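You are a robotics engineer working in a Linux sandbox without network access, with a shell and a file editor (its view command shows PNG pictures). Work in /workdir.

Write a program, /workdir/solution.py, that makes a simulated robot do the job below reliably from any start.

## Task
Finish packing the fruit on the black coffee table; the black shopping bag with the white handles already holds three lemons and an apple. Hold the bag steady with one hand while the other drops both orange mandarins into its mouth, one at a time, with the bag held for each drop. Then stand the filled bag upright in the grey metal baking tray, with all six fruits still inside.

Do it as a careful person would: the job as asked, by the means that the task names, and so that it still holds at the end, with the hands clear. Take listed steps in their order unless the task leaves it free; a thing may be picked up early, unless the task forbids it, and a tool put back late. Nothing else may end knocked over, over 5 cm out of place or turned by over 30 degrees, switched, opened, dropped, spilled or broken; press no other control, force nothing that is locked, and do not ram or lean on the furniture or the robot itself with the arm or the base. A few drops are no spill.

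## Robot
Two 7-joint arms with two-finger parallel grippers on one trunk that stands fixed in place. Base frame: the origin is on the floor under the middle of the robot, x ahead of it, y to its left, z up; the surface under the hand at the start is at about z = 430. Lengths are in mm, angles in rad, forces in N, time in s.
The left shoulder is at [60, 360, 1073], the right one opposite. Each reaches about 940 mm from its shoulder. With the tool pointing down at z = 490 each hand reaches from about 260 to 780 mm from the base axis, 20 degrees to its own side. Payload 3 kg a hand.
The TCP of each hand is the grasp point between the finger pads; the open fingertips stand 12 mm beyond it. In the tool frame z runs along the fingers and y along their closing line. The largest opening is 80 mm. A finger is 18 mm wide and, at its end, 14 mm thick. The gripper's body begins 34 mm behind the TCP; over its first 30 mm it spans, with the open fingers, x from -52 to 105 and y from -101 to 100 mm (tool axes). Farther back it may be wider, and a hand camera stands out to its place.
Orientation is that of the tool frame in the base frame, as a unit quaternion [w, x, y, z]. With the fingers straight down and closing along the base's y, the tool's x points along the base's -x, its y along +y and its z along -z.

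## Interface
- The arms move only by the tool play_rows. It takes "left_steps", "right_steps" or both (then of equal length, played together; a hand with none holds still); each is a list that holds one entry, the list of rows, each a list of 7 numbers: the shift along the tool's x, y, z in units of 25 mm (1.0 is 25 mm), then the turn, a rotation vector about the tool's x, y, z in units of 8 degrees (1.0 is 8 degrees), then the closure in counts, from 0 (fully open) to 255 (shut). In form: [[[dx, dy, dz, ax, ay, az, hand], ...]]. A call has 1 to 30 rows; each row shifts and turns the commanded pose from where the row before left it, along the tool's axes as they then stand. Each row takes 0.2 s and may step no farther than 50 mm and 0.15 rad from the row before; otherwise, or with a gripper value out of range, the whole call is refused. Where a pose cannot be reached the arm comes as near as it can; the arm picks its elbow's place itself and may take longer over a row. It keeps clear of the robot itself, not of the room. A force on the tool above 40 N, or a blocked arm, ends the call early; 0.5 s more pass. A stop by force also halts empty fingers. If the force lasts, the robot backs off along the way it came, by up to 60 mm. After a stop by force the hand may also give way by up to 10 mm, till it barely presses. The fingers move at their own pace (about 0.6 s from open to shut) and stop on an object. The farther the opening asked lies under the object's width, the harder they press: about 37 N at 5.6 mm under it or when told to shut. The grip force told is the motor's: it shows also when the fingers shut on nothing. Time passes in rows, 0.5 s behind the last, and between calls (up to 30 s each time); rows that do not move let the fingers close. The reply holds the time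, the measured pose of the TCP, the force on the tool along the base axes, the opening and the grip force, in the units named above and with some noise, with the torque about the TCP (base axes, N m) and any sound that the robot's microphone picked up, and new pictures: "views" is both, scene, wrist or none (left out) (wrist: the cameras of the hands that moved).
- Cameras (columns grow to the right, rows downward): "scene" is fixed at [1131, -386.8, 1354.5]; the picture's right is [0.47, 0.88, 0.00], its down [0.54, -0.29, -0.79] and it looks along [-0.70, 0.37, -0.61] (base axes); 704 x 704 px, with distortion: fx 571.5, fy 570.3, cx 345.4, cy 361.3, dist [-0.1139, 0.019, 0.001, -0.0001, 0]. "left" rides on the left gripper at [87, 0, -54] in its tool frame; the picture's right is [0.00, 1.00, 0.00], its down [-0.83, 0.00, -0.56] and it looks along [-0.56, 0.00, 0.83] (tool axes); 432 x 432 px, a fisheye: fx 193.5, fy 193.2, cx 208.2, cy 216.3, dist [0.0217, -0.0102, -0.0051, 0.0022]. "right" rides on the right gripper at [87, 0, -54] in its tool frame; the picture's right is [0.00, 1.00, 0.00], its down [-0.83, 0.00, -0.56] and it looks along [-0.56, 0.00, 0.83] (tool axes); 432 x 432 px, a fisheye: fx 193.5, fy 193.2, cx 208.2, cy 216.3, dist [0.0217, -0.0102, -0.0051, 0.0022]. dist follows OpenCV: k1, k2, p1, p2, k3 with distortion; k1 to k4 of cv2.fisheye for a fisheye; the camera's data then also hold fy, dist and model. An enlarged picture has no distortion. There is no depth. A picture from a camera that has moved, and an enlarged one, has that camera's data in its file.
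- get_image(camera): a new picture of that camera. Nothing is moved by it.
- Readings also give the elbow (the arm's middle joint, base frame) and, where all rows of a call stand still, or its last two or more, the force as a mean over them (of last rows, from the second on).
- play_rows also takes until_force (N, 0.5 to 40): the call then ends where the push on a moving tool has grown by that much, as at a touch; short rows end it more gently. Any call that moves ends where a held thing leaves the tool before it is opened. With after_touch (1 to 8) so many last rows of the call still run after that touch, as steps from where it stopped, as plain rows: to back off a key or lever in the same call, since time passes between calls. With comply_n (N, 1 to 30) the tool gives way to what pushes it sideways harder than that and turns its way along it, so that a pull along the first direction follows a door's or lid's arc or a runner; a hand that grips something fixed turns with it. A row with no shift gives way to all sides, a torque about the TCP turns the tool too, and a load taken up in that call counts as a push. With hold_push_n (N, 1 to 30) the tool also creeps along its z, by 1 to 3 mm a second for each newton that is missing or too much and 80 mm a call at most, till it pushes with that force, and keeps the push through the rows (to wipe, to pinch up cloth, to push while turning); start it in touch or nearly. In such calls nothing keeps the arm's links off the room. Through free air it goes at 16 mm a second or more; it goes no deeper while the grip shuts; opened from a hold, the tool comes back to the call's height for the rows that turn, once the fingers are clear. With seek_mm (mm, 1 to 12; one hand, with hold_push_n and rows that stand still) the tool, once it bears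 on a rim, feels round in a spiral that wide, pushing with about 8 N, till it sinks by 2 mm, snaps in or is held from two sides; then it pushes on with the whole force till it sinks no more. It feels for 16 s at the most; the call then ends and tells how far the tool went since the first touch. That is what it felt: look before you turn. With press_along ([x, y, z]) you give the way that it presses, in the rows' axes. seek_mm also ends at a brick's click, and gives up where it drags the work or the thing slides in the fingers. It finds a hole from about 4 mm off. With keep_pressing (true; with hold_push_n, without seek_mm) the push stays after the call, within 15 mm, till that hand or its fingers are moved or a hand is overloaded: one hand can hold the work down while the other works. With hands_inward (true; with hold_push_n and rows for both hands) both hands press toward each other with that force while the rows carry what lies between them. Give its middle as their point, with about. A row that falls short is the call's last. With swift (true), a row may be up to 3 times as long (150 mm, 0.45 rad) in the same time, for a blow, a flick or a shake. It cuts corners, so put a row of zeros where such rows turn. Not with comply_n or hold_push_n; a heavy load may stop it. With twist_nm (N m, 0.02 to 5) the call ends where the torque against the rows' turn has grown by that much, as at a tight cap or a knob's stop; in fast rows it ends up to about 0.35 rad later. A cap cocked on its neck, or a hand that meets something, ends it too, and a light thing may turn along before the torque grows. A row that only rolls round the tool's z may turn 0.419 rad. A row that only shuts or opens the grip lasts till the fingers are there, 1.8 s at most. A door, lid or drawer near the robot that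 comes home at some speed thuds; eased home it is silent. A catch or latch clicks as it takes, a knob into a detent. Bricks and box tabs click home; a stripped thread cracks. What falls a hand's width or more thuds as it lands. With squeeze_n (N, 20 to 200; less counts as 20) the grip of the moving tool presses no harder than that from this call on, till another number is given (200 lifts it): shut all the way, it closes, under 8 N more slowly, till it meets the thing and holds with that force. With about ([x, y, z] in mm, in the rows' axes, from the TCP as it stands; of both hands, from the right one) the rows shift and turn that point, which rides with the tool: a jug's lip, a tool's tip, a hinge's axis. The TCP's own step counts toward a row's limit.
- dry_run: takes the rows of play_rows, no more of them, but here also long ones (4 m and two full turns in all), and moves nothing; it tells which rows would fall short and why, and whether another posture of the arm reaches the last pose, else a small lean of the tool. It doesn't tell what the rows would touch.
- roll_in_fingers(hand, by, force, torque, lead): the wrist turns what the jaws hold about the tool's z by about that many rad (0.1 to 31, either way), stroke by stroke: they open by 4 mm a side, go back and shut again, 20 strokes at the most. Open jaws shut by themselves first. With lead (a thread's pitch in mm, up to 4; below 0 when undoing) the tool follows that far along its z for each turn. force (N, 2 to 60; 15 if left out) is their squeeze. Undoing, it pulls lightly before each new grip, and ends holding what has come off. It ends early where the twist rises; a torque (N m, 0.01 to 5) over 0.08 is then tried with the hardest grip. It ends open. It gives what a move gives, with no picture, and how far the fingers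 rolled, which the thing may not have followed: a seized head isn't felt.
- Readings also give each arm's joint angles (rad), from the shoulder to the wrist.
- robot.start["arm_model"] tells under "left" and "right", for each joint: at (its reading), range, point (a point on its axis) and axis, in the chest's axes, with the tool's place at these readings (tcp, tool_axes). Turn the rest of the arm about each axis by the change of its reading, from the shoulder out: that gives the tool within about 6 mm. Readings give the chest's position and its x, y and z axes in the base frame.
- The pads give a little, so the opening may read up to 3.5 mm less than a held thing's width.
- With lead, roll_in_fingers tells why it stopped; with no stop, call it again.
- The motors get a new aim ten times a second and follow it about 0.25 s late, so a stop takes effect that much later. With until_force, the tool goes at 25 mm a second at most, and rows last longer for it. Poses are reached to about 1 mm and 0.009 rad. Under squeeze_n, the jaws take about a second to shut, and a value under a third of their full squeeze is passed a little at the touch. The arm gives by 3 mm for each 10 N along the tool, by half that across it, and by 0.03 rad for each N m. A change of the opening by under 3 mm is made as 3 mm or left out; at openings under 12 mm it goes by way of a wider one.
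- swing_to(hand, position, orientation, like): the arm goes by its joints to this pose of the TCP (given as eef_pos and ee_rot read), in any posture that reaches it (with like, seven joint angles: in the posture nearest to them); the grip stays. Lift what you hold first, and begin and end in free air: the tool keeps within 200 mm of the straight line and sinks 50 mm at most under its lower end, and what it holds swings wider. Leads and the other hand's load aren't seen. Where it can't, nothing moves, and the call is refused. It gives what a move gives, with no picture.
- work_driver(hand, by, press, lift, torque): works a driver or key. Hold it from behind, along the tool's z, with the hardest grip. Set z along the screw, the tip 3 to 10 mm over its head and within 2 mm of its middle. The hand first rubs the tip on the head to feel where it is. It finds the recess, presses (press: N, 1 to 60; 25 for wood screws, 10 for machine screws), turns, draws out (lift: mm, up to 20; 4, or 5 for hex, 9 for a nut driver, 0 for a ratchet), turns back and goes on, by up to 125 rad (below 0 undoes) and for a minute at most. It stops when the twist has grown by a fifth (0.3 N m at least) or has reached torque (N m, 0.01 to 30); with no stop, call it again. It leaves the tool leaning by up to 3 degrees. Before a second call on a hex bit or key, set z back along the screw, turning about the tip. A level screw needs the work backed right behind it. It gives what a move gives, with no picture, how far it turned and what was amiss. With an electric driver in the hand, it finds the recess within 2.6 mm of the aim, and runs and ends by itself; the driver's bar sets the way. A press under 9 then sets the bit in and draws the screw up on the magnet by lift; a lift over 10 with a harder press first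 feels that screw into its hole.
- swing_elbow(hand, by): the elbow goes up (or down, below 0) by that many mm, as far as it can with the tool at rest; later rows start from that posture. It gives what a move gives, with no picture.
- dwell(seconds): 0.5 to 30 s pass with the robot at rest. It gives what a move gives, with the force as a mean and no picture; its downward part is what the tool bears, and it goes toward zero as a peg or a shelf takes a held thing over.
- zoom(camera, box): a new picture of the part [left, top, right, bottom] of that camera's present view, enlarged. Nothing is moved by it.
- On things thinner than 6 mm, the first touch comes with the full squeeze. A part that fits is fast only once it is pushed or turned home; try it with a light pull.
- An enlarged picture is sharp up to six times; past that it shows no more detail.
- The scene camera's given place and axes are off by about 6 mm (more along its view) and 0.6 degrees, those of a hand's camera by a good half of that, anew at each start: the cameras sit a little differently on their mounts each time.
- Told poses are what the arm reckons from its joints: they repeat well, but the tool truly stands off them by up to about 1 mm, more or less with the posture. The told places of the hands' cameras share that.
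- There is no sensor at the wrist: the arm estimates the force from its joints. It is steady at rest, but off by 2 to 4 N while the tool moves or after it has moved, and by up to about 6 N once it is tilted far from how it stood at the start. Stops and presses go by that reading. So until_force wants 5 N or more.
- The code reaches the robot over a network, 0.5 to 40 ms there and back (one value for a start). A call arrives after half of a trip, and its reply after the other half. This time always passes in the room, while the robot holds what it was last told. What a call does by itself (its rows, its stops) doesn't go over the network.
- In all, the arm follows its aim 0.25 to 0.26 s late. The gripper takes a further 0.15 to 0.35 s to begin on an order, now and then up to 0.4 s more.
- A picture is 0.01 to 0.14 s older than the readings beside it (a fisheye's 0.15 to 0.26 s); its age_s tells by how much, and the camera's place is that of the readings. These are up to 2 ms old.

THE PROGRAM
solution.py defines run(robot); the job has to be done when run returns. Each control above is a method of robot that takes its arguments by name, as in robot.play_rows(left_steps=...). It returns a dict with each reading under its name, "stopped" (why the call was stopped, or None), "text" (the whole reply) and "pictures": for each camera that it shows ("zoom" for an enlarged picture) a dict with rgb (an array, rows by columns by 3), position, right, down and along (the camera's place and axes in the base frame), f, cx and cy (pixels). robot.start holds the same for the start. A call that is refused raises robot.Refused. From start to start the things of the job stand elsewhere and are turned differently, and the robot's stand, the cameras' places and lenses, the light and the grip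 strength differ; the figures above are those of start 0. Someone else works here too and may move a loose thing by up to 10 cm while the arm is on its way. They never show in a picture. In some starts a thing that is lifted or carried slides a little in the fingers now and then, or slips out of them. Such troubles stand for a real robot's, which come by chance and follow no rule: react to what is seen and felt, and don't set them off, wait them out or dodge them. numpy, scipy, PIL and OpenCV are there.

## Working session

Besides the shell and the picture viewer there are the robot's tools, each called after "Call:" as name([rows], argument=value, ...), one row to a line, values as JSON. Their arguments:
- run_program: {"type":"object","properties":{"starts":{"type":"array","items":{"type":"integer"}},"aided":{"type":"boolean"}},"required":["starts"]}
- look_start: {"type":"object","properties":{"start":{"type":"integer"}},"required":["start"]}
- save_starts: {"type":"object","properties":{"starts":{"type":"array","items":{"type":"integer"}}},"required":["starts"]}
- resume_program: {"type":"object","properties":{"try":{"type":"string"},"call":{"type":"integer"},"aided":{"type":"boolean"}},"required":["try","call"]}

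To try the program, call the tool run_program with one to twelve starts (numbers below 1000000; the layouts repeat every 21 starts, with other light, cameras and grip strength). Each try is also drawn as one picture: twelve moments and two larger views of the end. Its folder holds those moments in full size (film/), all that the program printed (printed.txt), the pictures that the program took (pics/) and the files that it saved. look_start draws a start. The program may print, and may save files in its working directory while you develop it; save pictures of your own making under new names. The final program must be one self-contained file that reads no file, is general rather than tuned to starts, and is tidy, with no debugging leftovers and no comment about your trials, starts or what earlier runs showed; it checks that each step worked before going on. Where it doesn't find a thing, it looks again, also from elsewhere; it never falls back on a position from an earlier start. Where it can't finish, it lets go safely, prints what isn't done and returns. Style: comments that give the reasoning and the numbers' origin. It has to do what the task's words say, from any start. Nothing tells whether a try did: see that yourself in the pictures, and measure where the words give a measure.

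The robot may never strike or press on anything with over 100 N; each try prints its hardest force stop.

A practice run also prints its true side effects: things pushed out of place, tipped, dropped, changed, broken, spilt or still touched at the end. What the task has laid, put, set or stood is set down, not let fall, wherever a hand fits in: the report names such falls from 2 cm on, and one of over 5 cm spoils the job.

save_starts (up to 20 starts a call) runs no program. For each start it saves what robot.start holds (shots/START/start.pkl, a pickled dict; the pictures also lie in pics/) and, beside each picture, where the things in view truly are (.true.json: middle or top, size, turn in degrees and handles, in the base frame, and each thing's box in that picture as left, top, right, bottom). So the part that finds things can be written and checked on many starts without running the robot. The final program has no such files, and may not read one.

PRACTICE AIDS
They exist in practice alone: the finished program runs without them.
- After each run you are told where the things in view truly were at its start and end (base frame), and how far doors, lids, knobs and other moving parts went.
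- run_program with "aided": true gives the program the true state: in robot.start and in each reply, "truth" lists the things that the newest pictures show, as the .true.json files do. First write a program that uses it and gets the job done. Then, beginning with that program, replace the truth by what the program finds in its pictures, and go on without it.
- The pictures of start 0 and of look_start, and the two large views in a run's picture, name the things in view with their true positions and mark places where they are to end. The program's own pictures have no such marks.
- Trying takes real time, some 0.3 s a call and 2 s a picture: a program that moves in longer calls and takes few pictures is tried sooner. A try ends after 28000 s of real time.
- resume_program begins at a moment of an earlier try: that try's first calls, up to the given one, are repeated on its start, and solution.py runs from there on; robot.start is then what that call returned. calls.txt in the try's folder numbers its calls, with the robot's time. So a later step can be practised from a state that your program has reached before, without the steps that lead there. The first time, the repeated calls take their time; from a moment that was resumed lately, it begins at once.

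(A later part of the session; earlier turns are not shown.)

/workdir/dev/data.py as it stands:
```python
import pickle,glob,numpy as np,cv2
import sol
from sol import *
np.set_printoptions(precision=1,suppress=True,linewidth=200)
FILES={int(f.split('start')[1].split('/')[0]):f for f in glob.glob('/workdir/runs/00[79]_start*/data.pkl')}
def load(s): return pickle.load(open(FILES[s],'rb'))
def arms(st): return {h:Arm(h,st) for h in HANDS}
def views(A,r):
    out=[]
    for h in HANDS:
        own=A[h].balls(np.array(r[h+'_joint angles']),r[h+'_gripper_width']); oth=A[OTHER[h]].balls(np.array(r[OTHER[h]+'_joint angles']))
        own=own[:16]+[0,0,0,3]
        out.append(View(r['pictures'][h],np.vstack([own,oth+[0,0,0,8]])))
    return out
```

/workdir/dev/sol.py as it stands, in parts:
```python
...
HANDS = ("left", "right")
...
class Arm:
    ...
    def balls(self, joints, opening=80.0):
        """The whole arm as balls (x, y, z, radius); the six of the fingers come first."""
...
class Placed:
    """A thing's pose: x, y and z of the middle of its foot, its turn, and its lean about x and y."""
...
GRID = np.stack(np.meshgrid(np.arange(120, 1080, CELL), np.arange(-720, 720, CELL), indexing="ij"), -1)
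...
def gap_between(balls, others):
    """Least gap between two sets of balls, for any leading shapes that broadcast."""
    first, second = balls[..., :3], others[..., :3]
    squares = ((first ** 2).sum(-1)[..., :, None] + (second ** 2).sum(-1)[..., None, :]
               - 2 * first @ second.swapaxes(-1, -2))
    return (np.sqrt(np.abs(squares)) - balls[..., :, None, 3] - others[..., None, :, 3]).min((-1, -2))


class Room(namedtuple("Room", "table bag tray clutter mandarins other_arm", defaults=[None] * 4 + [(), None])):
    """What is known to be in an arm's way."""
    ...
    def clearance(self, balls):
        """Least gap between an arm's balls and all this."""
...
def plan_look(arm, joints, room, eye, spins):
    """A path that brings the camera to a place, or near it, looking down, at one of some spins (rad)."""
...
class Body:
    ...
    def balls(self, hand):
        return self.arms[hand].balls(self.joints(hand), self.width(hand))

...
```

```bash
cd /workdir/dev; cat p3_plan.py
```

```text
# ---------------------------------------------------------------- planning
# A tool pose is a 3 x 4 array: the tool's axes as columns, then the TCP. Every action has the same
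# form: the arm swings to a pose at travel height, in the posture that the action needs, goes down
# along straight lines, and comes back the same way.

TRAVEL_Z = 930.0        # a swing may sink by 50; a held mandarin then still clears the handles by 40
HOVER = 100.0           # a hand stops this far before a grip, to look
STAND_FRONT, STAND_Z = 190.0, (675.0, 745.0)    # the plate that carries the arms
SWIVELS = (0.0, -0.6, 0.6)


def make_poses(positions, frames):
    return np.concatenate([frames, np.broadcast_to(positions, frames.shape[:-1])[..., None]], -1)


def moved(poses, shift):
    return make_poses(poses[..., 3] + shift, poses[..., :3])


def backed_off(poses, distance):
    """The poses drawn back along the fingers."""
    return moved(poses, -distance * poses[..., 2])


def descents(*stops):
    """Paths (..., stop, 3, 4) from travel height straight down to the first stop, and on."""
    rise = np.maximum(TRAVEL_Z - stops[0][..., 2, 3], 0)
    return np.stack([moved(stops[0], rise[..., None] * [0, 0, 1]), *stops], -3)


def subdivide(paths, length, angle):
    """The paths in steps of at most so many mm and rad, as many for each, without their start."""
    steps = []
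    stops = np.moveaxis(paths, -3, 0)
    for start, end in zip(stops, stops[1:]):
        way = end[..., 3] - start[..., 3]
        twist = rotation_vector(end[..., :3] @ start[..., :3].swapaxes(-1, -2))
        count = max(np.linalg.norm(way, axis=-1).max() / length, np.linalg.norm(twist, axis=-1).max() / angle)
        for part in np.linspace(0, 1, int(np.ceil(count)) + 1)[1:]:
            steps.append(make_poses(start[..., 3] + part * way, rotation(part * twist) @ start[..., :3]))
    return np.stack(steps or [stops[-1]], -3)


def combinations(*values):
    """All combinations of some lists of numbers, one array for each list."""
    return np.array(list(itertools.product(*values)), float).T


def over(flat_distance, height):
    """Distance to an upright prism, from that to its ground plan and the height over its top."""
    both = np.hypot(np.maximum(flat_distance, 0), np.maximum(height, 0))
    return both + np.minimum(np.maximum(flat_distance, height), 0)


def gap_between(balls, others):
    """Least gap between two sets of balls, for any leading shapes that broadcast."""
    first, second = balls[..., :3], others[..., :3]
    squares = ((first ** 2).sum(-1)[..., :, None] + (second ** 2).sum(-1)[..., None, :]
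               - 2 * first @ second.swapaxes(-1, -2))
    return (np.sqrt(np.abs(squares)) - balls[..., :, None, 3] - others[..., None, :, 3]).min((-1, -2))


class Room(namedtuple("Room", "table bag tray clutter mandarins other_arm", defaults=[None] * 4 + [(), None])):
    """What is known to be in an arm's way."""

    def without(self, mandarin):
        return self._replace(mandarins=[other for other in self.mandarins
                                        if np.linalg.norm(other - mandarin) > FRUIT_RADIUS])

    def clutter_distance(self, points):
        cells = np.round((points[..., :2] - GRID[0, 0]) / CELL).astype(int)
        cells = np.clip(cells, 0, np.array(GRID.shape[:2]) - 1)
        return self.clutter[cells[..., 0], cells[..., 1]]

    def clearance(self, balls):
        """Least gap between an arm's balls and all this."""
        middles, radii = balls[..., :3], balls[..., 3]
        x, z = middles[..., 0], middles[..., 2]
        # The table's height is known far better than any place on it, so less room is needed there.
        gaps = [z - TABLE_Z + 10, over(x - STAND_FRONT, np.abs(z - np.mean(STAND_Z)) - np.ptp(STAND_Z) / 2)]
        gaps += [np.linalg.norm(middles - mandarin, axis=-1) - FRUIT_RADIUS for mandarin in self.mandarins]
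        if self.bag:
            wall = np.abs(self.bag.outside(middles, BAG_HALF - 2)) - 2
            gaps.append(over(wall, self.bag.to_own(middles)[..., 2] - BAG_HEIGHT))
        if self.tray:
            rim = np.abs(self.tray.outside(middles, TRAY_HALF - 5)) - 5
            gaps.append(over(rim, z - TABLE_Z - TRAY_HEIGHT) + 4)
            gaps.append(over(self.clutter_distance(middles), z - TABLE_Z - CLUTTER_HEIGHT))
        gap = (np.min(gaps, 0) - radii).min(-1)
        if self.bag:
            handles = np.insert(self.bag.to_base(np.vstack(ARCHES)), 3, HANDLE_RADIUS, axis=1)
            gap = np.minimum(gap, gap_between(balls, handles))
        if self.other_arm is not None:
            gap = np.minimum(gap, gap_between(balls, self.other_arm) - 15)
        return gap


def crowding(gap, least, easy):
    """Cost of a gap: none from `easy` up, 1 at `least`, endless below that."""
    return np.where(gap < least, np.inf, (np.maximum(easy - gap, 0) / (easy - least)) ** 2)


def cheapest(costs):
    """Indices of the finite costs, the lowest first."""
    return np.argsort(costs)[:np.isfinite(costs).sum()]


def strain(arm, joints, miss, room):
    """Cost of postures: for being near things, near a joint's limit or near a straight elbow."""
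    to_limits = np.minimum(joints - arm.limits[:, 0], arm.limits[:, 1] - joints)
    # Far down on the table the shoulder (joint 1) has to go to its limit; the others never need to.
    cost = (3 * crowding(room.clearance(arm.balls(joints)), 8, 35) + crowding(to_limits[..., 1], -0.01, 0.12)
            + 2 * crowding(np.delete(to_limits, 1, -1).min(-1), 0.08, 0.4)
            + crowding(joints[..., 3], 0.62, 1.1))     # the elbow is straight at 0.47
    return np.where(miss < 2, cost, np.inf)


def rehearse(arm, joints, paths, room):
    """Follow tool paths in the model. Gives each one's worst strain and its joints at every step."""
    steps = subdivide(paths, 45, 0.2)
    track = np.repeat(joints[:, None], steps.shape[1] + 1, 1)
    worst = np.zeros(len(paths))
    for index in range(steps.shape[1]):
        alive = np.isfinite(worst)
        if not alive.any():
            break
        now = before = track[alive, index]
        for _ in range(4):
            now, miss = arm.step(now, steps[alive, index])
        # Where a joint races, the wrist is flipping over, and the real arm may go another way.
        cost = strain(arm, now, miss, room) + 2 * crowding(-np.abs(now - before).max(1), -0.5, -0.25)
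        worst[alive] = np.maximum(worst[alive], cost)
        track[alive, index + 1] = now
    return worst, track


Options = namedtuple("Options", "index cost top bottom")


def weigh(arm, joints, paths, costs, room):
    """The best ways down some paths, each with its cost and its postures at the top and the bottom."""
    goals = paths[:, -1]
    # Most are ruled out by the hand's bulk at the goal alone, which needs no joints.
    shape = np.vstack([finger_balls(80), HAND_BALLS])
    middles = goals[:, None, :, 3] + shape[:, :3] @ goals[..., :3].swapaxes(1, 2)
    balls = np.dstack([middles, np.broadcast_to(shape[:, 3], middles.shape[:2])])
    index = cheapest(costs + 3 * crowding(room.clearance(balls), 8, 35))[:1200]
    if not len(index):
        return Options(index, np.zeros(0), np.zeros((0, 7)), np.zeros((0, 7)))
    bottom, miss = arm.solve(goals[np.tile(index, len(SWIVELS))], np.repeat(SWIVELS, len(index)))
    index = np.tile(index, len(SWIVELS))
    # Plain postures and short swings are preferred: they are the easiest to foretell.
    plain = costs[index] + 0.2 * (bottom[:, [2, 4]] ** 2).sum(1) + 0.08 * np.abs(bottom - joints).sum(1)
    at_goal = strain(arm, bottom, miss, room)
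    order = cheapest(plain + at_goal)
    cost, top = np.full(len(index), np.inf), bottom.copy()
    # The way there can only add to the cost, so the rehearsing ends once no better one can come.
    for first in range(0, len(order), 100):
        batch = order[first:first + 100]
        if cost.min() < plain[batch[0]] + at_goal[batch[0]] + 0.3:
            break
        on_the_way, track = rehearse(arm, bottom[batch], paths[index[batch], ::-1], room)
        top[batch] = track[:, -1]
        swing = joints + np.linspace(0.1, 1, 10)[:, None, None] * (top[batch] - joints)
        cost[batch] = (plain[batch] + np.maximum(at_goal[batch], on_the_way)
                       + 3 * crowding(room.clearance(arm.balls(swing)).min(0), 8, 45))
    return Options(*(values[cheapest(cost)] for values in (index, cost, top, bottom)))


Plan = namedtuple("Plan", "cost path top bottom")


def best_plan(arm, joints, paths, costs, room):
    options = weigh(arm, joints, paths, costs, room)
    if not len(options.index):
        return None
    return Plan(options.cost[0], paths[options.index[0]], options.top[0], options.bottom[0])


def tool_frames(spin, pitch, roll):
    """Tool frames from angles in deg: pitch is about the closing line, roll across it."""
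    spin, pitch, roll = np.radians([spin, pitch, roll])
    return turn("z", spin) @ turn("x", roll) @ turn("y", pitch) @ DOWN


def plan_pick(arm, joints, room, mandarin, up_in_tool=(0, 0, -1)):
    """A path to the hover pose and on around a mandarin, with the tool best tilted as given."""
    away = (mandarin - arm.shoulder)[:2]
    if np.linalg.norm(away) > 695:
        return None
    spin, pitch, roll = combinations(range(0, 360, 12), range(-40, 41, 8), (-8, 0, 8))
    frames = tool_frames(spin, pitch, roll)
    # The TCP goes 3 above the equator, so that the fingertips stay off the table. At the end of
    # the arm's reach (680) it stays up to 4 higher and 4 nearer; the pads still span the equator.
    short = np.clip((np.linalg.norm(away) - 665) / 4, 0, 4)
    grips = make_poses(mandarin + [*(-short * unit(away)), 3 + short], frames)
    costs = 2 * ((frames[:, 2] - up_in_tool) ** 2).sum(1) + (roll / 16) ** 2
    return best_plan(arm, joints, descents(backed_off(grips, HOVER), grips), costs, room.without(mandarin))


def plan_drop(arm, joints, room):
    """A path to a pose low over the half of the bag's mouth that the holding hand leaves free."""
    away_x, away_y = -np.sign(room.bag.to_own(room.other_arm[:2, :3].mean(0))[:2])
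    x, y, height, lean_x, lean_y, spin = combinations((25, 42), (0, 25, 50), (45, 70, 100, 125),
                                                      range(15, 61, 15), range(0, 61, 15), range(0, 360, 15))
    frames = room.bag.frame @ tool_frames(0 * x, away_x * lean_x, -away_y * lean_y) @ turn("z", np.radians(spin))
    drops = make_poses(room.bag.to_base(np.c_[away_x * x, away_y * y, BAG_HEIGHT + height]), frames)
    # With a level closing line the mandarin falls straight, instead of rolling off the lower finger.
    # The other fruit lies at the bag's ends, so its middle is preferred.
    costs = height / 60 + (lean_x / 60) ** 2 + (y / 35) ** 2 + (frames[:, 2, 1] / 0.4) ** 2
    return best_plan(arm, joints, descents(backed_off(drops, HOVER), drops), costs, room)


def plan_look(arm, joints, room, eye, spins):
    """A path that brings the camera to a place, or near it, looking down, at one of some spins (rad)."""
    spin, pitch, back, up = combinations(np.degrees(spins), (32, 16), (0, 70, 140), (0, 60))
    frames = tool_frames(spin, pitch, 0 * spin)
    eyes = eye + np.outer(up, [0, 0, 1]) + np.outer(back, unit((arm.shoulder - eye) * [1, 1, 0]))
    looks = make_poses(eyes - frames @ CAMERA_AT, frames)
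    return best_plan(arm, joints, descents(looks), (32 - pitch) / 30 + back / 70 + up / 100, room)


def plan_hold(arm, joints, room, wall):
    """A path onto the rim of one long wall, towards the end on the arm's own side.

    A flat wall gives a firm pinch. A round handle does not, and pinching it crumples the bag.
    """
    end = np.sign(room.bag.to_own(arm.shoulder * [1, 3, 1])[1])
    along, lean, spin = combinations(range(10, 61, 10), range(-12, 31, 6), (90, -90))
    frames = room.bag.frame @ turn("x", -end * np.radians(lean)) @ tool_frames(spin, 0 * spin, 0 * spin)
    # 12 under the rim the pads lie wholly on the wall, and the palm stays 22 over it.
    places = np.outer(along, [0, end, 0]) + [wall * WALL_X, 0, BAG_HEIGHT - 12]
    grips = make_poses(room.bag.to_base(places), frames)
    # The further the forearm, some 400 up, stands out from the bag's middle, the more room the other hand has.
    costs = (200 - along - 400 * np.radians(lean)) / 20
    return best_plan(arm, joints, descents(backed_off(grips, HOVER), grips), costs, room)


# The bag is carried with shut fingers round each handle's bar: behind the pads they leave a gap, from
# 14 to 26 behind the TCP, that holds the bar like a ring and so cannot let it slip.
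RING_DEPTH = 20.0
# Which bar, where along it, which way round, and the tool's tilts (deg) at the way's start and end.
Ring = namedtuple("Ring", "side along flip first_lean last_lean last_pitch")


def ring_poses(ring, places, parts):
    """Poses (..., place, 3, 4) of a hand round a bar. It turns about the bar as the way goes on."""
    poses = []
    for place, part in zip(places, parts):
        lean = ring.first_lean + part * (ring.last_lean - ring.first_lean)
        frames = tool_frames(0 * lean, part * ring.last_pitch, -ring.side * lean) @ turn("z", np.pi * ring.flip)
        bar = np.stack([ring.along, ring.side * HANDLE_Y, BAR_HEIGHT + 0 * lean], -1)
        poses.append(backed_off(make_poses(place.to_base(bar), place.frame @ frames), -RING_DEPTH))
    return np.stack(poses, -3)


def plan_way(room, start, end):
    """Cost and poses of the bag's way, turning early or late, straight or on a bow.

    It goes as low as the things under it allow, so that it has no way to fall if a grip fails.
    """
    part = np.linspace(0, 1, 11)
    shell = np.vstack(outline(BAG_HALF, 0))
    sideways = unit(np.cross([0, 0, 1], end.foot - start.foot))
    best = np.inf, None
    for (begin, finish), bow in itertools.product(((0, 1), (0, 0.6), (0.3, 0.8), (0.5, 1)), (0, -50, 50)):
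        feet = start.foot + np.outer(part, end.foot - start.foot) + np.outer(bow * np.sin(np.pi * part), sideways)
        yaws = start.yaw + (end.yaw - start.yaw) * np.clip((part - begin) / (finish - begin), 0, 1)
        places = [Placed([x, y, TABLE_Z, yaw, 0, 0]) for (x, y, _), yaw in zip(feet, yaws)]
        swept = np.array([place.to_base(shell) for place in places[1:]])
        # The clutter's plan is drawn about 10 too large.
        gap = min(room.clutter_distance(swept).min() + 10, swept[..., 0].min() - STAND_FRONT)
        over_fruit = any(place.outside(mandarin, BAG_HALF) < FRUIT_RADIUS + 12
                         for place in places[1:] for mandarin in room.mandarins)
        height = TABLE_Z + 15 + (2 * (FRUIT_Z - TABLE_Z) if over_fruit else TRAY_HEIGHT)
        cost = crowding(gap, 8, 50) + over_fruit + abs(bow) / 200 + 0.1 * (1 - finish + begin)
        if cost < best[0]:
            best = cost, [Placed([*place.foot[:2], height, *place.pose[3:]]) for place in places]
    return best


def ring_options(arm, joints, room, side, along, way):
    """The best rings that one arm can keep along a way, each with its plan and the arm's balls in time."""
    leans = (-30, -15, 0, 15, 30, 45)
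    starts = combinations([side], [along], (0, 1), leans, [0], [0])
    grips = ring_poses(Ring(*starts), [room.bag], [0])[:, 0]
    # The palm ends closer to the bar than any clearance allows, so the last 12 are left unchecked.
    paths = descents(backed_off(grips, HOVER), backed_off(grips, 12))
    down = weigh(arm, joints, paths, ((Ring(*starts).first_lean - 25) / 40) ** 2, room)
    if not len(down.index):
        return []
    # More pitch than this would bring the palm down on the bar.
    start, last_lean, last_pitch = combinations(range(len(down.index)), leans, (-18, -9, 0, 9, 18))
    down = Options(*(values[start.astype(int)] for values in down))
    rings = Ring(*starts[:4, down.index], last_lean, last_pitch)
    poses = ring_poses(rings, [room.bag, *way], np.r_[0, np.linspace(0, 1, len(way) - 1), 1])
    onward = np.concatenate([paths[down.index, -1:], poses, backed_off(poses[:, -1:], HOVER)], 1)
    costs, track = rehearse(arm, down.bottom, onward, Room())
    costs += down.cost + ((last_lean - 25) / 40) ** 2 + (last_pitch / 11) ** 2
    moments = np.linspace(0, track.shape[1] - 1, 12).astype(int)
    return [(Plan(costs[pick], paths[down.index[pick]], down.top[pick], down.bottom[pick]),
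             Ring(*np.array(rings)[:, pick]), arm.balls(track[pick, moments]))
            for pick in cheapest(costs)[:50]]


Carry = namedtuple("Carry", "cost end plans rings")


def plan_carry(arms, joints, room, goal, balance):
    """Rings round both handles that both arms can keep all the way to a goal, either way round.

    `balance` is the place along the bars that lies over the middle of the bag's weight.
    """
    bag = room.bag
    nearest = wrap(goal.yaw - bag.yaw, np.pi)
    best = Carry(np.inf, None, None, None)
    # Rings that are staggered about that place still balance the bag, and help an arm that is at its reach.
    for stagger, swing, left_side in itertools.product((0, -24, 24), (nearest, nearest - np.copysign(np.pi, nearest)),
                                                       (1, -1)):
        end = Placed([*goal.foot, bag.yaw + swing, 0, 0])
        crossed = any(place.frame[1, 1] * left_side < -0.6 for place in (bag, end))
        if crossed or abs(swing) > np.radians(135) or (stagger and best.cost < 5):
            continue
        way_cost, way = plan_way(room, bag, end)
        options = [ring_options(arms[hand], joints[hand], room, left_side * SIDE[hand],
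                                balance + stagger * SIDE[hand], [*way, end]) if way else [] for hand in HANDS]
        for pair in itertools.product(*options):
            plans, rings, balls = zip(*pair)
            cost = way_cost + abs(stagger) / 16 + plans[0].cost + plans[1].cost
            if cost < best.cost:
                cost += 3 * crowding(gap_between(*balls).min(), 20, 80)
            if cost < best.cost:
                best = Carry(cost, end, dict(zip(HANDS, plans)), dict(zip(HANDS, rings)))
    return best if best.end else None
```

```bash
cd /workdir/dev; cat dbg.py; cat lg.sh; cat inj.py; ./lg.sh 020_start12 | tail -90 | cut -c1-220
```

```text
# ---- dev wrapper
import pickle, time as _time, traceback, inspect
_run = run
class _Proxy:
    def __init__(s, robot):
        s.r = robot; s.start = robot.start; s.Refused = robot.Refused; s.f = open('log.txt', 'w'); s.n = 0; s.last = dict(robot.start)
        s.views = []; s.job = None
    def log(s, *a):
        s.f.write(' '.join(str(x) for x in a) + '\n'); s.f.flush()
    def __getattr__(s, name):
        fn = getattr(s.r, name)
        def call(**kw):
            st = [f.function for f in inspect.stack(0)[1:9]]
            who = '<'.join(x for x in st if x not in ('follow', 'move', '_run', 'run', '_run_code', '_run_module_as_main', '<listcomp>', '<genexpr>', '<module>', 'w', 'call'))[:44]
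            s.n += 1
            try: r = fn(**kw)
            except Exception as e:
                s.log(s.n, name, who, 'REFUSED', e); raise
            s.last.update(r)
            hands = [h for h in HANDS if h + '_steps' in kw or kw.get('hand') == h]
            o = ''
            for h in hands:
                o += ' | %s %s w%.1f F%s' % (h[0], np.round(r[h + '_eef_pos']).astype(int).tolist(), r[h + '_gripper_width'], np.round(r[h + '_wrist_force']).astype(int).tolist())
                if name == 'swing_to': o += ' dq%.2f dp%.1f' % (np.abs(np.array(kw['like']) - r[h + '_joint angles']).max(), np.linalg.norm(np.array(kw['position']) - r[h + '_eef_pos']))
                if name == 'swing_to' or 'until_force' in kw: o += ' q' + str(np.round(r[h + '_joint angles'], 2).tolist())
            if 'heard' in r.get('text', ''): o += ' ' + r['text'][r['text'].index('heard'):][:30].split('\n')[0]
            if 'short by' in r.get('text', ''): o += ' SHORT ' + r['text'][r['text'].index('short by') - 30:][:60].split('\n')[0]
            if name == 'get_image':
                o += ' ' + kw['camera']
                for t in r.get('truth', []):
                    if t['name'] in ('shopping bag', 'baking sheet', 'mandarin'): o += ' %s%s' % (t['name'][0], [int(v) for v in t['centre']] + [int(t['yaw']), int(t['tilt'])])
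                s.views.append((s.n, who, dict(s.last, pictures={kw['camera']: r['pictures'][kw['camera']]}), dict(s.job.body.load) if s.job else None, s.job.room._replace(clutter=None) if s.job else None))
            s.log(s.n, 't%.0f' % s.last['clock'], name[:5], who, o, 'STOP ' + r['stopped'] if r.get('stopped') else '')
            return r
        return call
def _p(x):
    return None if x is None else [round(float(v), 1) for v in (*x.foot, np.degrees(x.yaw), np.degrees(x.lean))]
def run(robot):
    P = _Proxy(robot); g = globals(); t0 = _time.process_time()
    init = Job.__init__
    def ini(self, r): init(self, r); P.job = self
    Job.__init__ = ini
    def wrapf(name, show):
        f = g[name]
        def w(*a, **k):
            r = f(*a, **k); P.log('    ', name, show(r, a)); return r
        g[name] = w
    for n in ('find_bag', 'find_tray'): wrapf(n, lambda r, a: (_p(r.placed), round(float(r.share), 2), int(r.visible)))
    def wrapm(name, show):
        f = getattr(Job, name)
        def w(*a, **k):
            r = f(*a, **k); P.log('    ', name, show(r, a)); return r
        setattr(Job, name, w)
    wrapf('fruit_drift', lambda r, a: np.round([*r[:4], np.degrees(r[4])], 2).tolist())
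    wrapm('note_bag', lambda r, a: (_p(a[0].room.bag), round(float(a[0].way_round), 1), _p(a[0].room.tray)))
    wrapf('find_mandarins', lambda r, a: [np.round(m[:2]).tolist() for m in r])
    wrapf('centre_fruit', lambda r, a: None if r is None else np.round(r[:2], 1).tolist())
    for n in ('plan_pick', 'plan_drop', 'plan_hold'): wrapf(n, lambda r, a: r and (round(float(r.cost), 1), np.round(a[2].bag.to_own(r.path[-1][:, 3])).tolist()))
    wrapf('plan_carry', lambda r, a: r and (round(float(r.cost), 1), _p(r.end), [np.array(x).tolist() for x in r.rings.values()]))
    for n in ('count_fruit',):
        if n in g: wrapf(n, lambda r, a: r)
    S = Setback.__init__
    def si(self, *a): S(self, *a); P.log('SETBACK', *a)
    Setback.__init__ = si
    try: _run(P)
    except Exception:
        P.log(traceback.format_exc()); print(traceback.format_exc()[-600:])
    P.log('cpu %.0f' % (_time.process_time() - t0))
    pickle.dump([(n, who, {k: v for k, v in r.items() if k not in ('arm_model', 'text')}, load, room and [x.pose if x else None for x in room[:3]]) for n, who, r, load, room in P.views], open('views.pkl', 'wb'))
#!/bin/sh
sed -E 's/ m\[[^]]*\]//g; s/ q\[[^]]*\]//g' /workdir/runs/$1/log.txt | grep -v centre_fruit | cut -c1-175


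# ---- dev: injected faults, keyed by layout (true bag place)
_run2 = run
def run(robot):
    t = [t for t in robot.start['truth'] if t['name'] == 'shopping bag'][0]
    faults = dict(FAULTS[tuple(int(round(v)) for v in t['centre'][:2])])
    def after(cls, name, key, fn, nth=1):
        f = getattr(cls, name); n = [0]
        def w(self, *a, **k):
            r = f(self, *a, **k); n[0] += 1
            if key in faults and n[0] == nth:
                print('INJECT', key, faults[key]); fn(self, faults[key], *a)
            return r
        setattr(cls, name, w)
    def tray(job, v): job.room = job.room._replace(tray=Placed([*job.room.tray.to_base([*v, 0]), *job.room.tray.pose[3:]]))
    def bag(job, v, *a): job.room = job.room._replace(bag=Placed(job.room.bag.pose + [*v, 0, 0, 0, 0]))
    def mand(job, v, *a): job.room = job.room._replace(mandarins=[m + [*v, 0] for m in job.room.mandarins])
    def let(job, hand):
        job.body.robot.play_rows(**{hand + '_steps': [[[0] * 7] * 4]})
    after(Job, 'measure_tray', 'tray', tray)
    after(Job, 'survey', 'bag', bag)
    after(Job, 'measure_tray', 'bag2', bag)
    after(Job, 'hold', 'mand', mand)
    after(Job, 'pick', 'slip', lambda job, v, hand, m: let(job, hand))
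    def ring(job, hand, *a):
        p = job.body.pose(hand); let(job, hand)
    f = Job.move_bag
    def mb(job, places, parts):
        if 'ring' in faults and len(places) == 5:
            hand = faults.pop('ring'); print('INJECT ring', hand); f(job, places[:2], parts[:2]); let(job, hand); return f(job, places[2:], parts[2:])
        return f(job, places, parts)
    Job.move_bag = mb
    _run2(robot)
FAULTS = {
    (491, 180): dict(tray=(55, 0), bag=(0, 70), mand=(45, -30)),
    (440, 243): dict(tray=(0, -85), slip=1),
    (440, 224): dict(ring='left', bag=(-60, 20)),
    (499, 180): dict(tray=(-30, 25), bag2=(50, -50)),
}
126 t232 swing enter<look_from<measure_tray<stand_in_tray<a  | r [348, -327, 930] w79.9 F[0, 0, -1] dq0.01 dp0.5 
127 t233 play_ enter<look_from<measure_tray<stand_in_tray  | r [349, -328, 809] w79.9 F[-1, 1, 0] 
128 t233 get_i view<look_from<measure_tray<stand_in_tray<ad  right s[548, -50, 630, 43, 4] b[568, -295, 439, 6, 0] 
129 t235 play_ retreat<look_from<measure_tray<stand_in_tray  | r [348, -327, 930] w79.9 F[0, 1, 0] 
130 t238 swing enter<look_from<measure_tray<stand_in_tray<a  | r [581, -39, 930] w79.9 F[-2, 1, -1] dq0.02 dp0.5 
131 t239 play_ enter<look_from<measure_tray<stand_in_tray  | r [580, -39, 810] w79.9 F[0, 0, -1] 
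132 t239 get_i view<look_from<measure_tray<stand_in_tray<ad  right s[548, -50, 630, 43, 4] b[568, -295, 439, 6, 0] 
133 t241 play_ retreat<look_from<measure_tray<stand_in_tray  | r [580, -39, 930] w79.9 F[-2, -1, -2] 
     find_tray ([573.7, -298.7, 430.0, -84.1, 0.0], 0.97, 37)
134 t244 swing enter<park<stand_in_tray<advance  | r [565, -290, 1008] w79.9 F[-1, 0, 0] dq0.00 dp0.4 
     plan_carry (4.1, [573.7, -298.7, 434.0, 95.9, 0.0], [[1.0, 14.5, 1.0, 15.0, 30.0, 0.0], [-1.0, 14.5, 0.0, 30.0, 0.0, 0.0]])
135 t249 swing enter<stand_in_tray<advance  | r [677, -157, 930] w79.9 F[1, 1, 0] dq0.02 dp1.1 
136 t250 play_ enter<stand_in_tray<advance  | r [676, -156, 874] w79.9 F[0, 1, 1] 
137 t253 swing enter<stand_in_tray<advance  | l [461, 77, 930] w79.5 F[-1, 0, -2] dq0.15 dp0.3 
138 t254 play_ enter<stand_in_tray<advance  | l [462, 76, 882] w79.5 F[-1, -1, 0] 
139 t254 get_i view<views<see_bag<take_handles<stand_in_tra  left s[548, -50, 630, 43, 4] b[568, -295, 439, 6, 0] 
140 t254 get_i view<views<see_bag<take_handles<stand_in_tra  right s[548, -50, 630, 43, 4] b[568, -295, 439, 6, 0] 
     find_bag ([555.4, -55.5, 439.8, 43.4, 3.6], 1.0, 24)
     note_bag ([555.4, -55.5, 439.8, 43.4, 3.6], 55.5, [573.7, -298.7, 430.0, -84.1, 0.0])
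141 t256 play_ approach<take_handles<stand_in_tray<advance  | l [460, 81, 851] w79.5 F[-1, -1, -1] | r [662, -131, 862] w79.9 F[-1, 1, 0] 
142 t260 play_ approach<take_handles<stand_in_tray<advance  | l [474, 64, 784] w79.5 F[-1, 0, 0] | r [639, -111, 799] w79.9 F[0, 0, 0] 
143 t260 get_i view<views<track_fruit<note_standing<take_ha  left s[548, -50, 630, 43, 4] b[568, -295, 439, 6, 0] 
144 t260 get_i view<views<track_fruit<note_standing<take_ha  right s[548, -50, 630, 43, 4] b[568, -295, 439, 6, 0] 
     fruit_drift [0.7, -2.0, 2.0, 0.0, 0.0]
145 t265 play_ set_grip<take_handles<stand_in_tray<advance  | l [474, 64, 785] w0.0 F[0, 0, 0] | r [639, -111, 799] w0.0 F[0, 0, 0] 
146 t266 play_ move_bag<mb<stand_in_tray<advance  | l [482, 44, 814] w0.0 F[-3, 0, -5] | r [647, -132, 817] w0.0 F[1, -1, -5] 
147 t266 get_i view<views<track_fruit<stand_in_tray<advance  left s[554, -57, 646, 44, 1] b[568, -295, 439, 6, 0] 
148 t266 get_i view<views<track_fruit<stand_in_tray<advance  right s[554, -58, 646, 44, 1] b[568, -295, 439, 6, 0] 
     fruit_drift [0.96, 14.0, 2.0, -10.0, 1.0]
149 t272 play_ move_bag<mb<stand_in_tray<advance  | l [456, -121, 816] w0.0 F[-3, 0, -5] | r [684, -204, 814] w0.0 F[1, 0, -5] 
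150 t272 get_i view<views<track_fruit<stand_in_tray<advance  left s[565, -177, 647, 71, 0] b[568, -295, 439, 6, 0] 
151 t272 get_i view<views<track_fruit<stand_in_tray<advance  right s[565, -177, 647, 71, 0] b[568, -295, 439, 6, 0] 
     fruit_drift [0.89, 8.0, -2.0, -5.0, 0.0]
152 t278 play_ move_bag<mb<stand_in_tray<advance  | l [455, -294, 817] w0.0 F[-3, 2, -6] | r [700, -269, 816] w0.0 F[3, 0, -5] 
153 t278 get_i view<views<track_fruit<stand_in_tray<advance  left s[578, -296, 647, 96, 1] b[568, -295, 439, 6, 0] 
154 t278 get_i view<views<track_fruit<stand_in_tray<advance  right s[578, -296, 647, 96, 1] b[568, -295, 439, 6, 0] 
     fruit_drift [0.8, 10.0, -6.0, -5.0, 0.0]
155 t282 play_ set_down<stand_in_tray<advance  | l [455, -294, 790] w0.0 F[-2, 2, -2] | r [700, -269, 786] w0.0 F[0, 0, 0] 
156 t282 get_i view<views<track_fruit<note_standing<stand_i  left s[575, -296, 623, 97, 0] b[568, -295, 439, 6, 0] 
157 t282 get_i view<views<track_fruit<note_standing<stand_i  right s[575, -296, 623, 97, 0] b[568, -295, 439, 6, 0] 
     fruit_drift [0.82, 10.0, -2.0, 0.0, 0.0]
158 t284 play_ move_bag<mb<hop<stand_in_tray<advance  | l [455, -304, 815] w0.0 F[-1, 1, -6] | r [700, -279, 812] w0.0 F[0, 0, -5] 
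159 t284 get_i view<views<track_fruit<hop<stand_in_tray<adv  left s[577, -307, 644, 97, 0] b[568, -295, 439, 6, 0] 
160 t284 get_i view<views<track_fruit<hop<stand_in_tray<adv  right s[577, -307, 644, 97, 0] b[568, -295, 439, 6, 0] 
     fruit_drift [0.97, 2.0, -2.0, -10.0, 0.0]
161 t288 play_ set_down<hop<stand_in_tray<advance  | l [456, -305, 789] w0.0 F[-2, 0, 0] | r [700, -279, 787] w0.0 F[0, 0, 0] 
162 t288 get_i view<views<track_fruit<note_standing<hop<sta  left s[578, -305, 623, 97, 0] b[568, -295, 439, 6, 0] 
163 t288 get_i view<views<track_fruit<note_standing<hop<sta  right s[578, -305, 623, 97, 0] b[568, -295, 439, 6, 0] 
     fruit_drift [0.93, 2.0, -4.0, 0.0, 0.0]
164 t291 play_ set_grip<release<stand_in_tray<advance  | l [456, -305, 789] w79.9 F[-2, 0, 0] | r [700, -279, 787] w79.5 F[0, 0, 0] 
165 t293 play_ release<stand_in_tray<advance  | l [406, -309, 876] w79.9 F[-1, 2, -2] | r [700, -278, 887] w79.5 F[0, 1, -1] 
166 t293 get_i view<views<see_bag<release<stand_in_tray<adv  left s[578, -305, 623, 97, 0] b[568, -295, 439, 6, 0] 
167 t293 get_i view<views<see_bag<release<stand_in_tray<adv  right s[578, -305, 623, 97, 0] b[568, -295, 439, 6, 0] 
     find_bag ([581.8, -315.6, 436.4, 96.4, 2.2], 1.0, 24)
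     note_bag ([575.3, -304.7, 434.0, 96.4, 0.0], 59.2, [573.7, -298.7, 430.0, -84.1, 0.0])
168 t295 play_ retreat<release<stand_in_tray<advance  | l [406, -310, 930] w79.9 F[-1, 0, -2] | r [700, -279, 930] w79.5 F[0, 0, -1] 
169 t298 swing enter<park<looks<survey<advance  | r [566, -290, 1008] w79.5 F[-1, 0, -1] dq0.04 dp0.6 
170 t298 get_i view<looks<survey<advance  left s[578, -305, 623, 97, 0] b[568, -295, 439, 6, 0] 
171 t298 get_i view<looks<survey<advance  right s[578, -305, 623, 97, 0] b[568, -295, 439, 6, 0] 
     find_mandarins []
172 swing_to enter<look_from<look_into_bag<advance REFUSED it found no way there; nothing moved
173 t298 get_i view<looks<survey<advance  left s[578, -305, 623, 97, 0] b[568, -295, 439, 6, 0] 
174 t298 get_i view<looks<survey<advance  right s[578, -305, 623, 97, 0] b[568, -295, 439, 6, 0] 
     find_mandarins []
175 swing_to enter<look_from<look_into_bag<advance REFUSED it found no way there; nothing moved
176 t298 get_i view<looks<survey<advance  left s[578, -305, 623, 97, 0] b[568, -295, 439, 6, 0] 
177 t298 get_i view<looks<survey<advance  right s[578, -305, 623, 97, 0] b[568, -295, 439, 6, 0] 
     find_mandarins []
178 swing_to enter<look_from<look_into_bag<advance REFUSED it found no way there; nothing moved
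179 t298 get_i view<looks<survey<advance  left s[578, -305, 623, 97, 0] b[568, -295, 439, 6, 0] 
180 t298 get_i view<looks<survey<advance  right s[578, -305, 623, 97, 0] b[568, -295, 439, 6, 0] 
     find_mandarins []
181 swing_to enter<look_from<look_into_bag<advance REFUSED it found no way there; nothing moved
182 t298 get_i view<looks<survey<advance  left s[578, -305, 623, 97, 0] b[568, -295, 439, 6, 0] 
183 t298 get_i view<looks<survey<advance  right s[578, -305, 623, 97, 0] b[568, -295, 439, 6, 0] 
     find_mandarins []
184 swing_to enter<look_from<look_into_bag<advance REFUSED it found no way there; nothing moved
185 t298 get_i view<looks<survey<advance  left s[578, -305, 623, 97, 0] b[568, -295, 439, 6, 0] 
186 t298 get_i view<looks<survey<advance  right s[578, -305, 623, 97, 0] b[568, -295, 439, 6, 0] 
     find_mandarins []
187 swing_to enter<look_from<look_into_bag<advance REFUSED it found no way there; nothing moved
188 t298 get_i view<looks<survey<advance  left s[578, -305, 623, 97, 0] b[568, -295, 439, 6, 0] 
189 t298 get_i view<looks<survey<advance  right s[578, -305, 623, 97, 0] b[568, -295, 439, 6, 0] 
     find_mandarins []
190 swing_to enter<look_from<look_into_bag<advance REFUSED it found no way there; nothing moved
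191 t298 get_i view<looks<survey<advance  left s[578, -305, 623, 97, 0] b[568, -295, 439, 6, 0] 
192 t298 get_i view<looks<survey<advance  right s[578, -305, 623, 97, 0] b[568, -295, 439, 6, 0] 
     find_mandarins []
193 swing_to enter<look_from<look_into_bag<advance REFUSED it found no way there; nothing moved
cpu 68
```

```bash
cd /workdir/dev; cat sets.py | head -40; sed -n 1,40p tv.py; grep -n "REFUSED" ../runs/0*/log.txt | awk -F: '{print $1}' | sort | uniq -c; grep -n -B12 -A8 REFUSED ../runs/018_start36/log.txt | sed -E 's/ m\[[^]]*\]//g' | cut -c1-200
```

```text
from tv import *
def T(r,name):
    t=[t for t in r['truth'] if t['name']==name]; return t[0] if t else None
def bagp(t): return Placed([*t['centre'][:2],t['centre'][2]-189,np.radians(t['yaw']),0,0])
def trayp(t): return Placed([*t['centre'][:2],430,np.radians(t['yaw']+90),0,0])
def sets(pattern='01[23]_start*',old=True):
    """(name, kind, views, bag truth, tray truth)"""
    if old:
      for s in sorted(FILES):
        d=load(s); A=arms(d['start']); b=bagp(d['T']['shopping bag'][0]); t=trayp(d['T']['baking sheet'][0])
        yield f'o{s}','survey',views(A,d['survey']),b,t
    for f in sorted(glob.glob(f'/workdir/runs/{pattern}/views.pkl')):
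        name=f.split('/')[3]; V=runviews(name); groups=[]; b=t=None
        for n,(v,who,r,ld,room) in V.items():
            tb,tt=T(r,'shopping bag'),T(r,'baking sheet')
            b=tb or b; t=tt or t
            if b is None or t is None: continue
            h=list(r['pictures'])[0]; z=r[h+'_eef_pos'][2]
            kind=('survey' if who.startswith('view<survey') else 'extra' if 'survey' in who else 'tray' if 'measure_tray' in who else ('hover' if z>830 else 'grip') if 'see_bag' in who else 'carry' if who.startswith('view<carry') else 'end' if who.startswith('view<stand') else 'other')
            if groups and groups[-1][1]==kind and n-groups[-1][5]<=(5 if kind=='tray' else 1): groups[-1][2].append(v); groups[-1][5]=n
            else: groups.append([f'{name[1:3]}s{name[9:]}:{n}',kind,[v],b,t,n])
        for g in groups:
            if g[3]['tilt']<3: yield g[0],g[1],g[2],bagp(g[3]),trayp(g[4])
from data import *
import sys
def runviews(d):
    st=load(0)['start']
    V=pickle.load(open(f'/workdir/runs/{d}/views.pkl','rb'))
    A=arms(st); out={}
    for n,who,r,ld,room in V:
        h=list(r['pictures'])[0]
        own=A[h].balls(np.array(r[h+'_joint angles']),r[h+'_gripper_width'])[:16]+[0,0,0,3]
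        if ld and ld[h]=='mandarin': own=np.vstack([own,[*r[h+'_eef_pos'],FRUIT_RADIUS+8]])
        oth=A[OTHER[h]].balls(np.array(r[OTHER[h]+'_joint angles']),r[OTHER[h]+'_gripper_width'])+[0,0,0,8]
        out[n]=(View(r['pictures'][h],np.vstack([own,oth])),who,r,ld,room)
    return out
if __name__=='__main__':
    V=runviews(sys.argv[1]); ims=[]
    for n in map(int,sys.argv[2:]):
        v,who,r,ld,room=V[n]; im=list(r['pictures'].values())[0]['rgb'][...,::-1].copy()
        im[v.free==0]=(im[v.free==0]*0.6+[80,0,0]).clip(0,255); ims.append(im)
    while len(ims)%3 and len(ims)>3: ims.append(ims[0]*0)
    cv2.imwrite('v.png',np.vstack([np.hstack(ims[i:i+3]) for i in range(0,len(ims),3)]))
      1 ../runs/016_start19/log.txt
      1 ../runs/018_start36/log.txt
      8 ../runs/020_start12/log.txt
265-182 t299 play_ retreat<look_from<looks<measure_tray<stand_i  | l [666, 500, 930] w80.1 F[-2, -3, 2] 
266-183 t302 swing enter<park<looks<measure_tray<stand_in_tray<  | l [565, 290, 1008] w80.1 F[0, -2, 2] dq0.01 dp0.7 q[0.08, 0.3, 0.04, 1.8, 0.05, 1.6, 0.1] 
267-     find_tray ([596.7, -207.4, 429.7, -86.0, 0.0], 0.7, 33)
268-184 t304 swing enter<look_from<looks<measure_tray<stand_in_  | r [666, -498, 930] w80.1 F[-2, -2, 0] dq0.02 dp1.8 q[-0.13, 0.74, -0.08, 1.31, -0.06, 1.64, -0.2] 
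269-185 t306 play_ enter<look_from<looks<measure_tray<stand_in_  | r [665, -502, 908] w80.1 F[0, 0, -1] 
270-186 t306 get_i view<look_from<looks<measure_tray<stand_in_t  right s[598, -216, 623, 92, 0] b[607, -213, 439, 2, 0] 
271-187 t307 play_ retreat<look_from<looks<measure_tray<stand_i  | r [664, -499, 930] w80.1 F[-1, 0, 0] 
272-188 t309 swing enter<park<looks<measure_tray<stand_in_tray<  | r [566, -291, 1008] w80.1 F[0, -1, 1] dq0.01 dp1.0 q[0.08, 0.3, 0.04, 1.8, 0.05, 1.6, 0.1] 
273-     find_tray ([596.9, -209.3, 429.8, -86.8, 0.0], 0.85, 33)
274-     plan_carry (4.1, [596.9, -209.3, 434.0, 93.2, 0.0], [[1.0, 11.759110238459439, 1.0, 30.0, 45.0, 0.0], [-1.0, 11.759110238459439, 0.0, 15.0, 15.0, 0.0]])
275-189 t314 swing enter<stand_in_tray<advance  | r [736, -124, 930] w80.1 F[1, -1, 0] dq0.02 dp0.8 q[0.14, 0.92, 0.34, 1.03, -0.25, 1.5, -1.45] 
276-190 t316 play_ enter<stand_in_tray<advance  | r [736, -122, 884] w80.1 F[0, 2, -1] 
277:191 swing_to enter<stand_in_tray<advance REFUSED it found no way there; nothing moved
278-192 t317 play_ retreat<recover<advance  | r [736, -124, 929] w80.1 F[-2, 1, 0] 
279-193 t320 swing enter<park<looks<survey<advance  | r [565, -290, 1008] w80.1 F[0, -2, 2] dq0.01 dp0.2 q[0.08, 0.3, 0.04, 1.8, 0.05, 1.6, 0.11] 
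280-194 t320 get_i view<looks<survey<advance  left s[598, -216, 623, 92, 0] b[607, -213, 439, 2, 0] 
281-195 t320 get_i view<looks<survey<advance  right s[598, -216, 623, 92, 0] b[607, -213, 439, 2, 0] 
282-     find_bag ([592.3, -208.6, 435.7, 92.5, 1.9], 0.58, 24)
283-196 t323 swing enter<look_from<looks<survey<advance  | l [652, 32, 930] w80.1 F[0, 0, -1] dq0.01 dp0.3 q[0.12, 0.71, 0.34, 1.46, 0.31, 1.24, 1.06] 
284-197 t323 play_ enter<look_from<looks<survey<advance  | l [652, 33, 908] w80.1 F[-2, -2, 1] 
285-198 t323 get_i view<look_from<looks<survey<advance  left s[598, -216, 623, 92, 0] b[607, -213, 439, 2, 0] 
```

```bash
cd /workdir/dev; cat data.py | head -40; cat > t40.py <<'E'
from tv import *
V=pickle.load(open('/workdir/runs/020_start12/views.pkl','rb'))
n,who,r,ld,room=[v for v in V if v[0]==170][0]
A=arms(load(0)['start'])
J={h:np.array(r[h+'_joint angles']) for h in HANDS}
print(J)
R=Room(Placed(room[0]),Placed(room[1]),Placed(room[2]),np.full(GRID.shape[:2],400.),[],A['right'].balls(J['right']))
print('now clearance',R.clearance(A['left'].balls(J['left'])), gap_between(A['left'].balls(J['left']),R.other_arm))
p=plan_look(A['left'],J['left'],R,np.array([520,290,1100.]),[0.0]); print(p)
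p=plan_look(A['left'],J['left'],R._replace(other_arm=None),np.array([520,290,1100.]),[0.0]); print(p)
p=plan_look(A['left'],J['left'],Room(),np.array([520,290,1100.]),[0.0]); print(p.top)
for t in np.linspace(0,1,11):
    b=A['left'].balls(J['left']+t*(p.top-J['left'])); print(round(t,1),R.clearance(b).round(), R._replace(other_arm=None).clearance(b).round(), b[0].round())
E
python3 t40.py; grep -n -B8 -A4 REFUSED ../runs/016_start19/log.txt | sed -E 's/ m\[[^]]*\]//g' | cut -c1-200
```

```text
import pickle,glob,numpy as np,cv2
import sol
from sol import *
np.set_printoptions(precision=1,suppress=True,linewidth=200)
FILES={int(f.split('start')[1].split('/')[0]):f for f in glob.glob('/workdir/runs/00[79]_start*/data.pkl')}
def load(s): return pickle.load(open(FILES[s],'rb'))
def arms(st): return {h:Arm(h,st) for h in HANDS}
def views(A,r):
    out=[]
    for h in HANDS:
        own=A[h].balls(np.array(r[h+'_joint angles']),r[h+'_gripper_width']); oth=A[OTHER[h]].balls(np.array(r[OTHER[h]+'_joint angles']))
        own=own[:16]+[0,0,0,3]
        out.append(View(r['pictures'][h],np.vstack([own,oth+[0,0,0,8]])))
    return out
{'left': array([ 1.7,  0.9, -0.7,  1.4, -0. ,  0.8, -0.2]), 'right': array([0.1, 0.3, 0.1, 1.8, 0. , 1.6, 0.1])}
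now clearance 41.255512179508855 56.255512179508855
None
Plan(cost=np.float64(0.3369956722222487), path=array([[[  -0.8,    0. ,   -0.5,  565.2],
        [   0. ,    1. ,    0. ,  290. ],
        [   0.5,    0. ,   -0.8, 1008.1]],

       [[  -0.8,    0. ,   -0.5,  565.2],
        [   0. ,    1. ,    0. ,  290. ],
        [   0.5,    0. ,   -0.8, 1008.1]]]), top=array([ 0.7,  0.4, -0.6,  1.8,  0.2,  1.6, -0. ]), bottom=array([ 0.7,  0.4, -0.6,  1.8,  0.2,  1.6, -0. ]))
[ 0.7  0.4 -0.6  1.8  0.2  1.6 -0. ]
0.0 41.0 110.0 [ 366. -315.  904.   11.]
0.1 -1.0 90.0 [ 425. -262.  912.   11.]
0.2 -15.0 117.0 [ 474. -205.  920.   11.]
0.3 -7.0 160.0 [ 514. -145.  928.   11.]
0.4 -10.0 206.0 [544. -85. 937.  11.]
0.5 39.0 257.0 [565. -24. 946.  11.]
0.6 95.0 287.0 [578.  36. 956.  11.]
0.7 135.0 288.0 [583.  93. 966.  11.]
0.8 188.0 288.0 [582. 146. 978.  11.]
0.9 246.0 289.0 [575. 197. 991.  11.]
1.0 290.0 290.0 [ 564.  243. 1006.   11.]
152-     sight ([1.0, 0.2, -2.8], [1.0, 3.1, -0.3], [476.5, -89.4, 463.0, -18.2, 0.0])
153-97 t158 play_ move_bag<stand_in_tray<advance  | l [571, -121, 818] w0.0 F[0, 2, -5] | r [496, -349, 816] w0.0 F[-1, 0, -4] 
154-98 t163 play_ move_bag<stand_in_tray<advance  | l [633, -261, 819] w0.0 F[0, -1, -4] | r [521, -472, 817] w0.0 F[1, -1, -4] 
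155-99 t163 get_i view<sight<check_hanging<stand_in_tray<advan  left s[571, -356, 649, -37, 1] b[565, -360, 439, 54, 0] 
156-100 t163 get_i view<sight<check_hanging<stand_in_tray<advan  right s[571, -357, 649, -37, 1] b[565, -360, 439, 54, 0] 
157-     sight ([1.7, 2.6, -5.7], [2.7, 6.9, -0.1], [567.7, -359.2, 463.0, -37.3, 0.0])
158-     find_tray ([563.9, -362.1, 430.9, -39.1, 0.0], 0.72, 29)
159-101 t164 play_ move_bag<stand_in_tray<advance  | l [633, -260, 817] w0.0 F[0, -1, -6] | r [522, -473, 818] w0.0 F[0, 0, -5] 
160:102 play_rows move_bag<stand_in_tray<advance REFUSED row 1 steps farther than a row can; nothing moved
161-103 t166 play_ set_down<recover<advance  | l [631, -259, 794] w0.0 F[-1, 0, -6] q[0.63, 1.5, 0.4, 0.46, 0.15, 1.03, -0.05] | r [522, -473, 792] w0.0 F[1, -2, 2] q[-0.29, 0.38, 0.0, 2.41, 1.31, 0.5
162-104 t169 play_ set_grip<release<recover<advance  | l [631, -258, 794] w80.0 F[0, 1, -2] | r [522, -473, 792] w79.7 F[1, -2, 2] 
163-105 t170 play_ release<recover<advance  | l [647, -210, 880] w80.0 F[-2, 0, -2] | r [491, -513, 878] w79.7 F[0, -2, 0] 
164-106 t170 get_i view<see_bag<release<recover<advance  left s[570, -357, 623, -36, 0] b[565, -360, 439, 54, 0] 
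```

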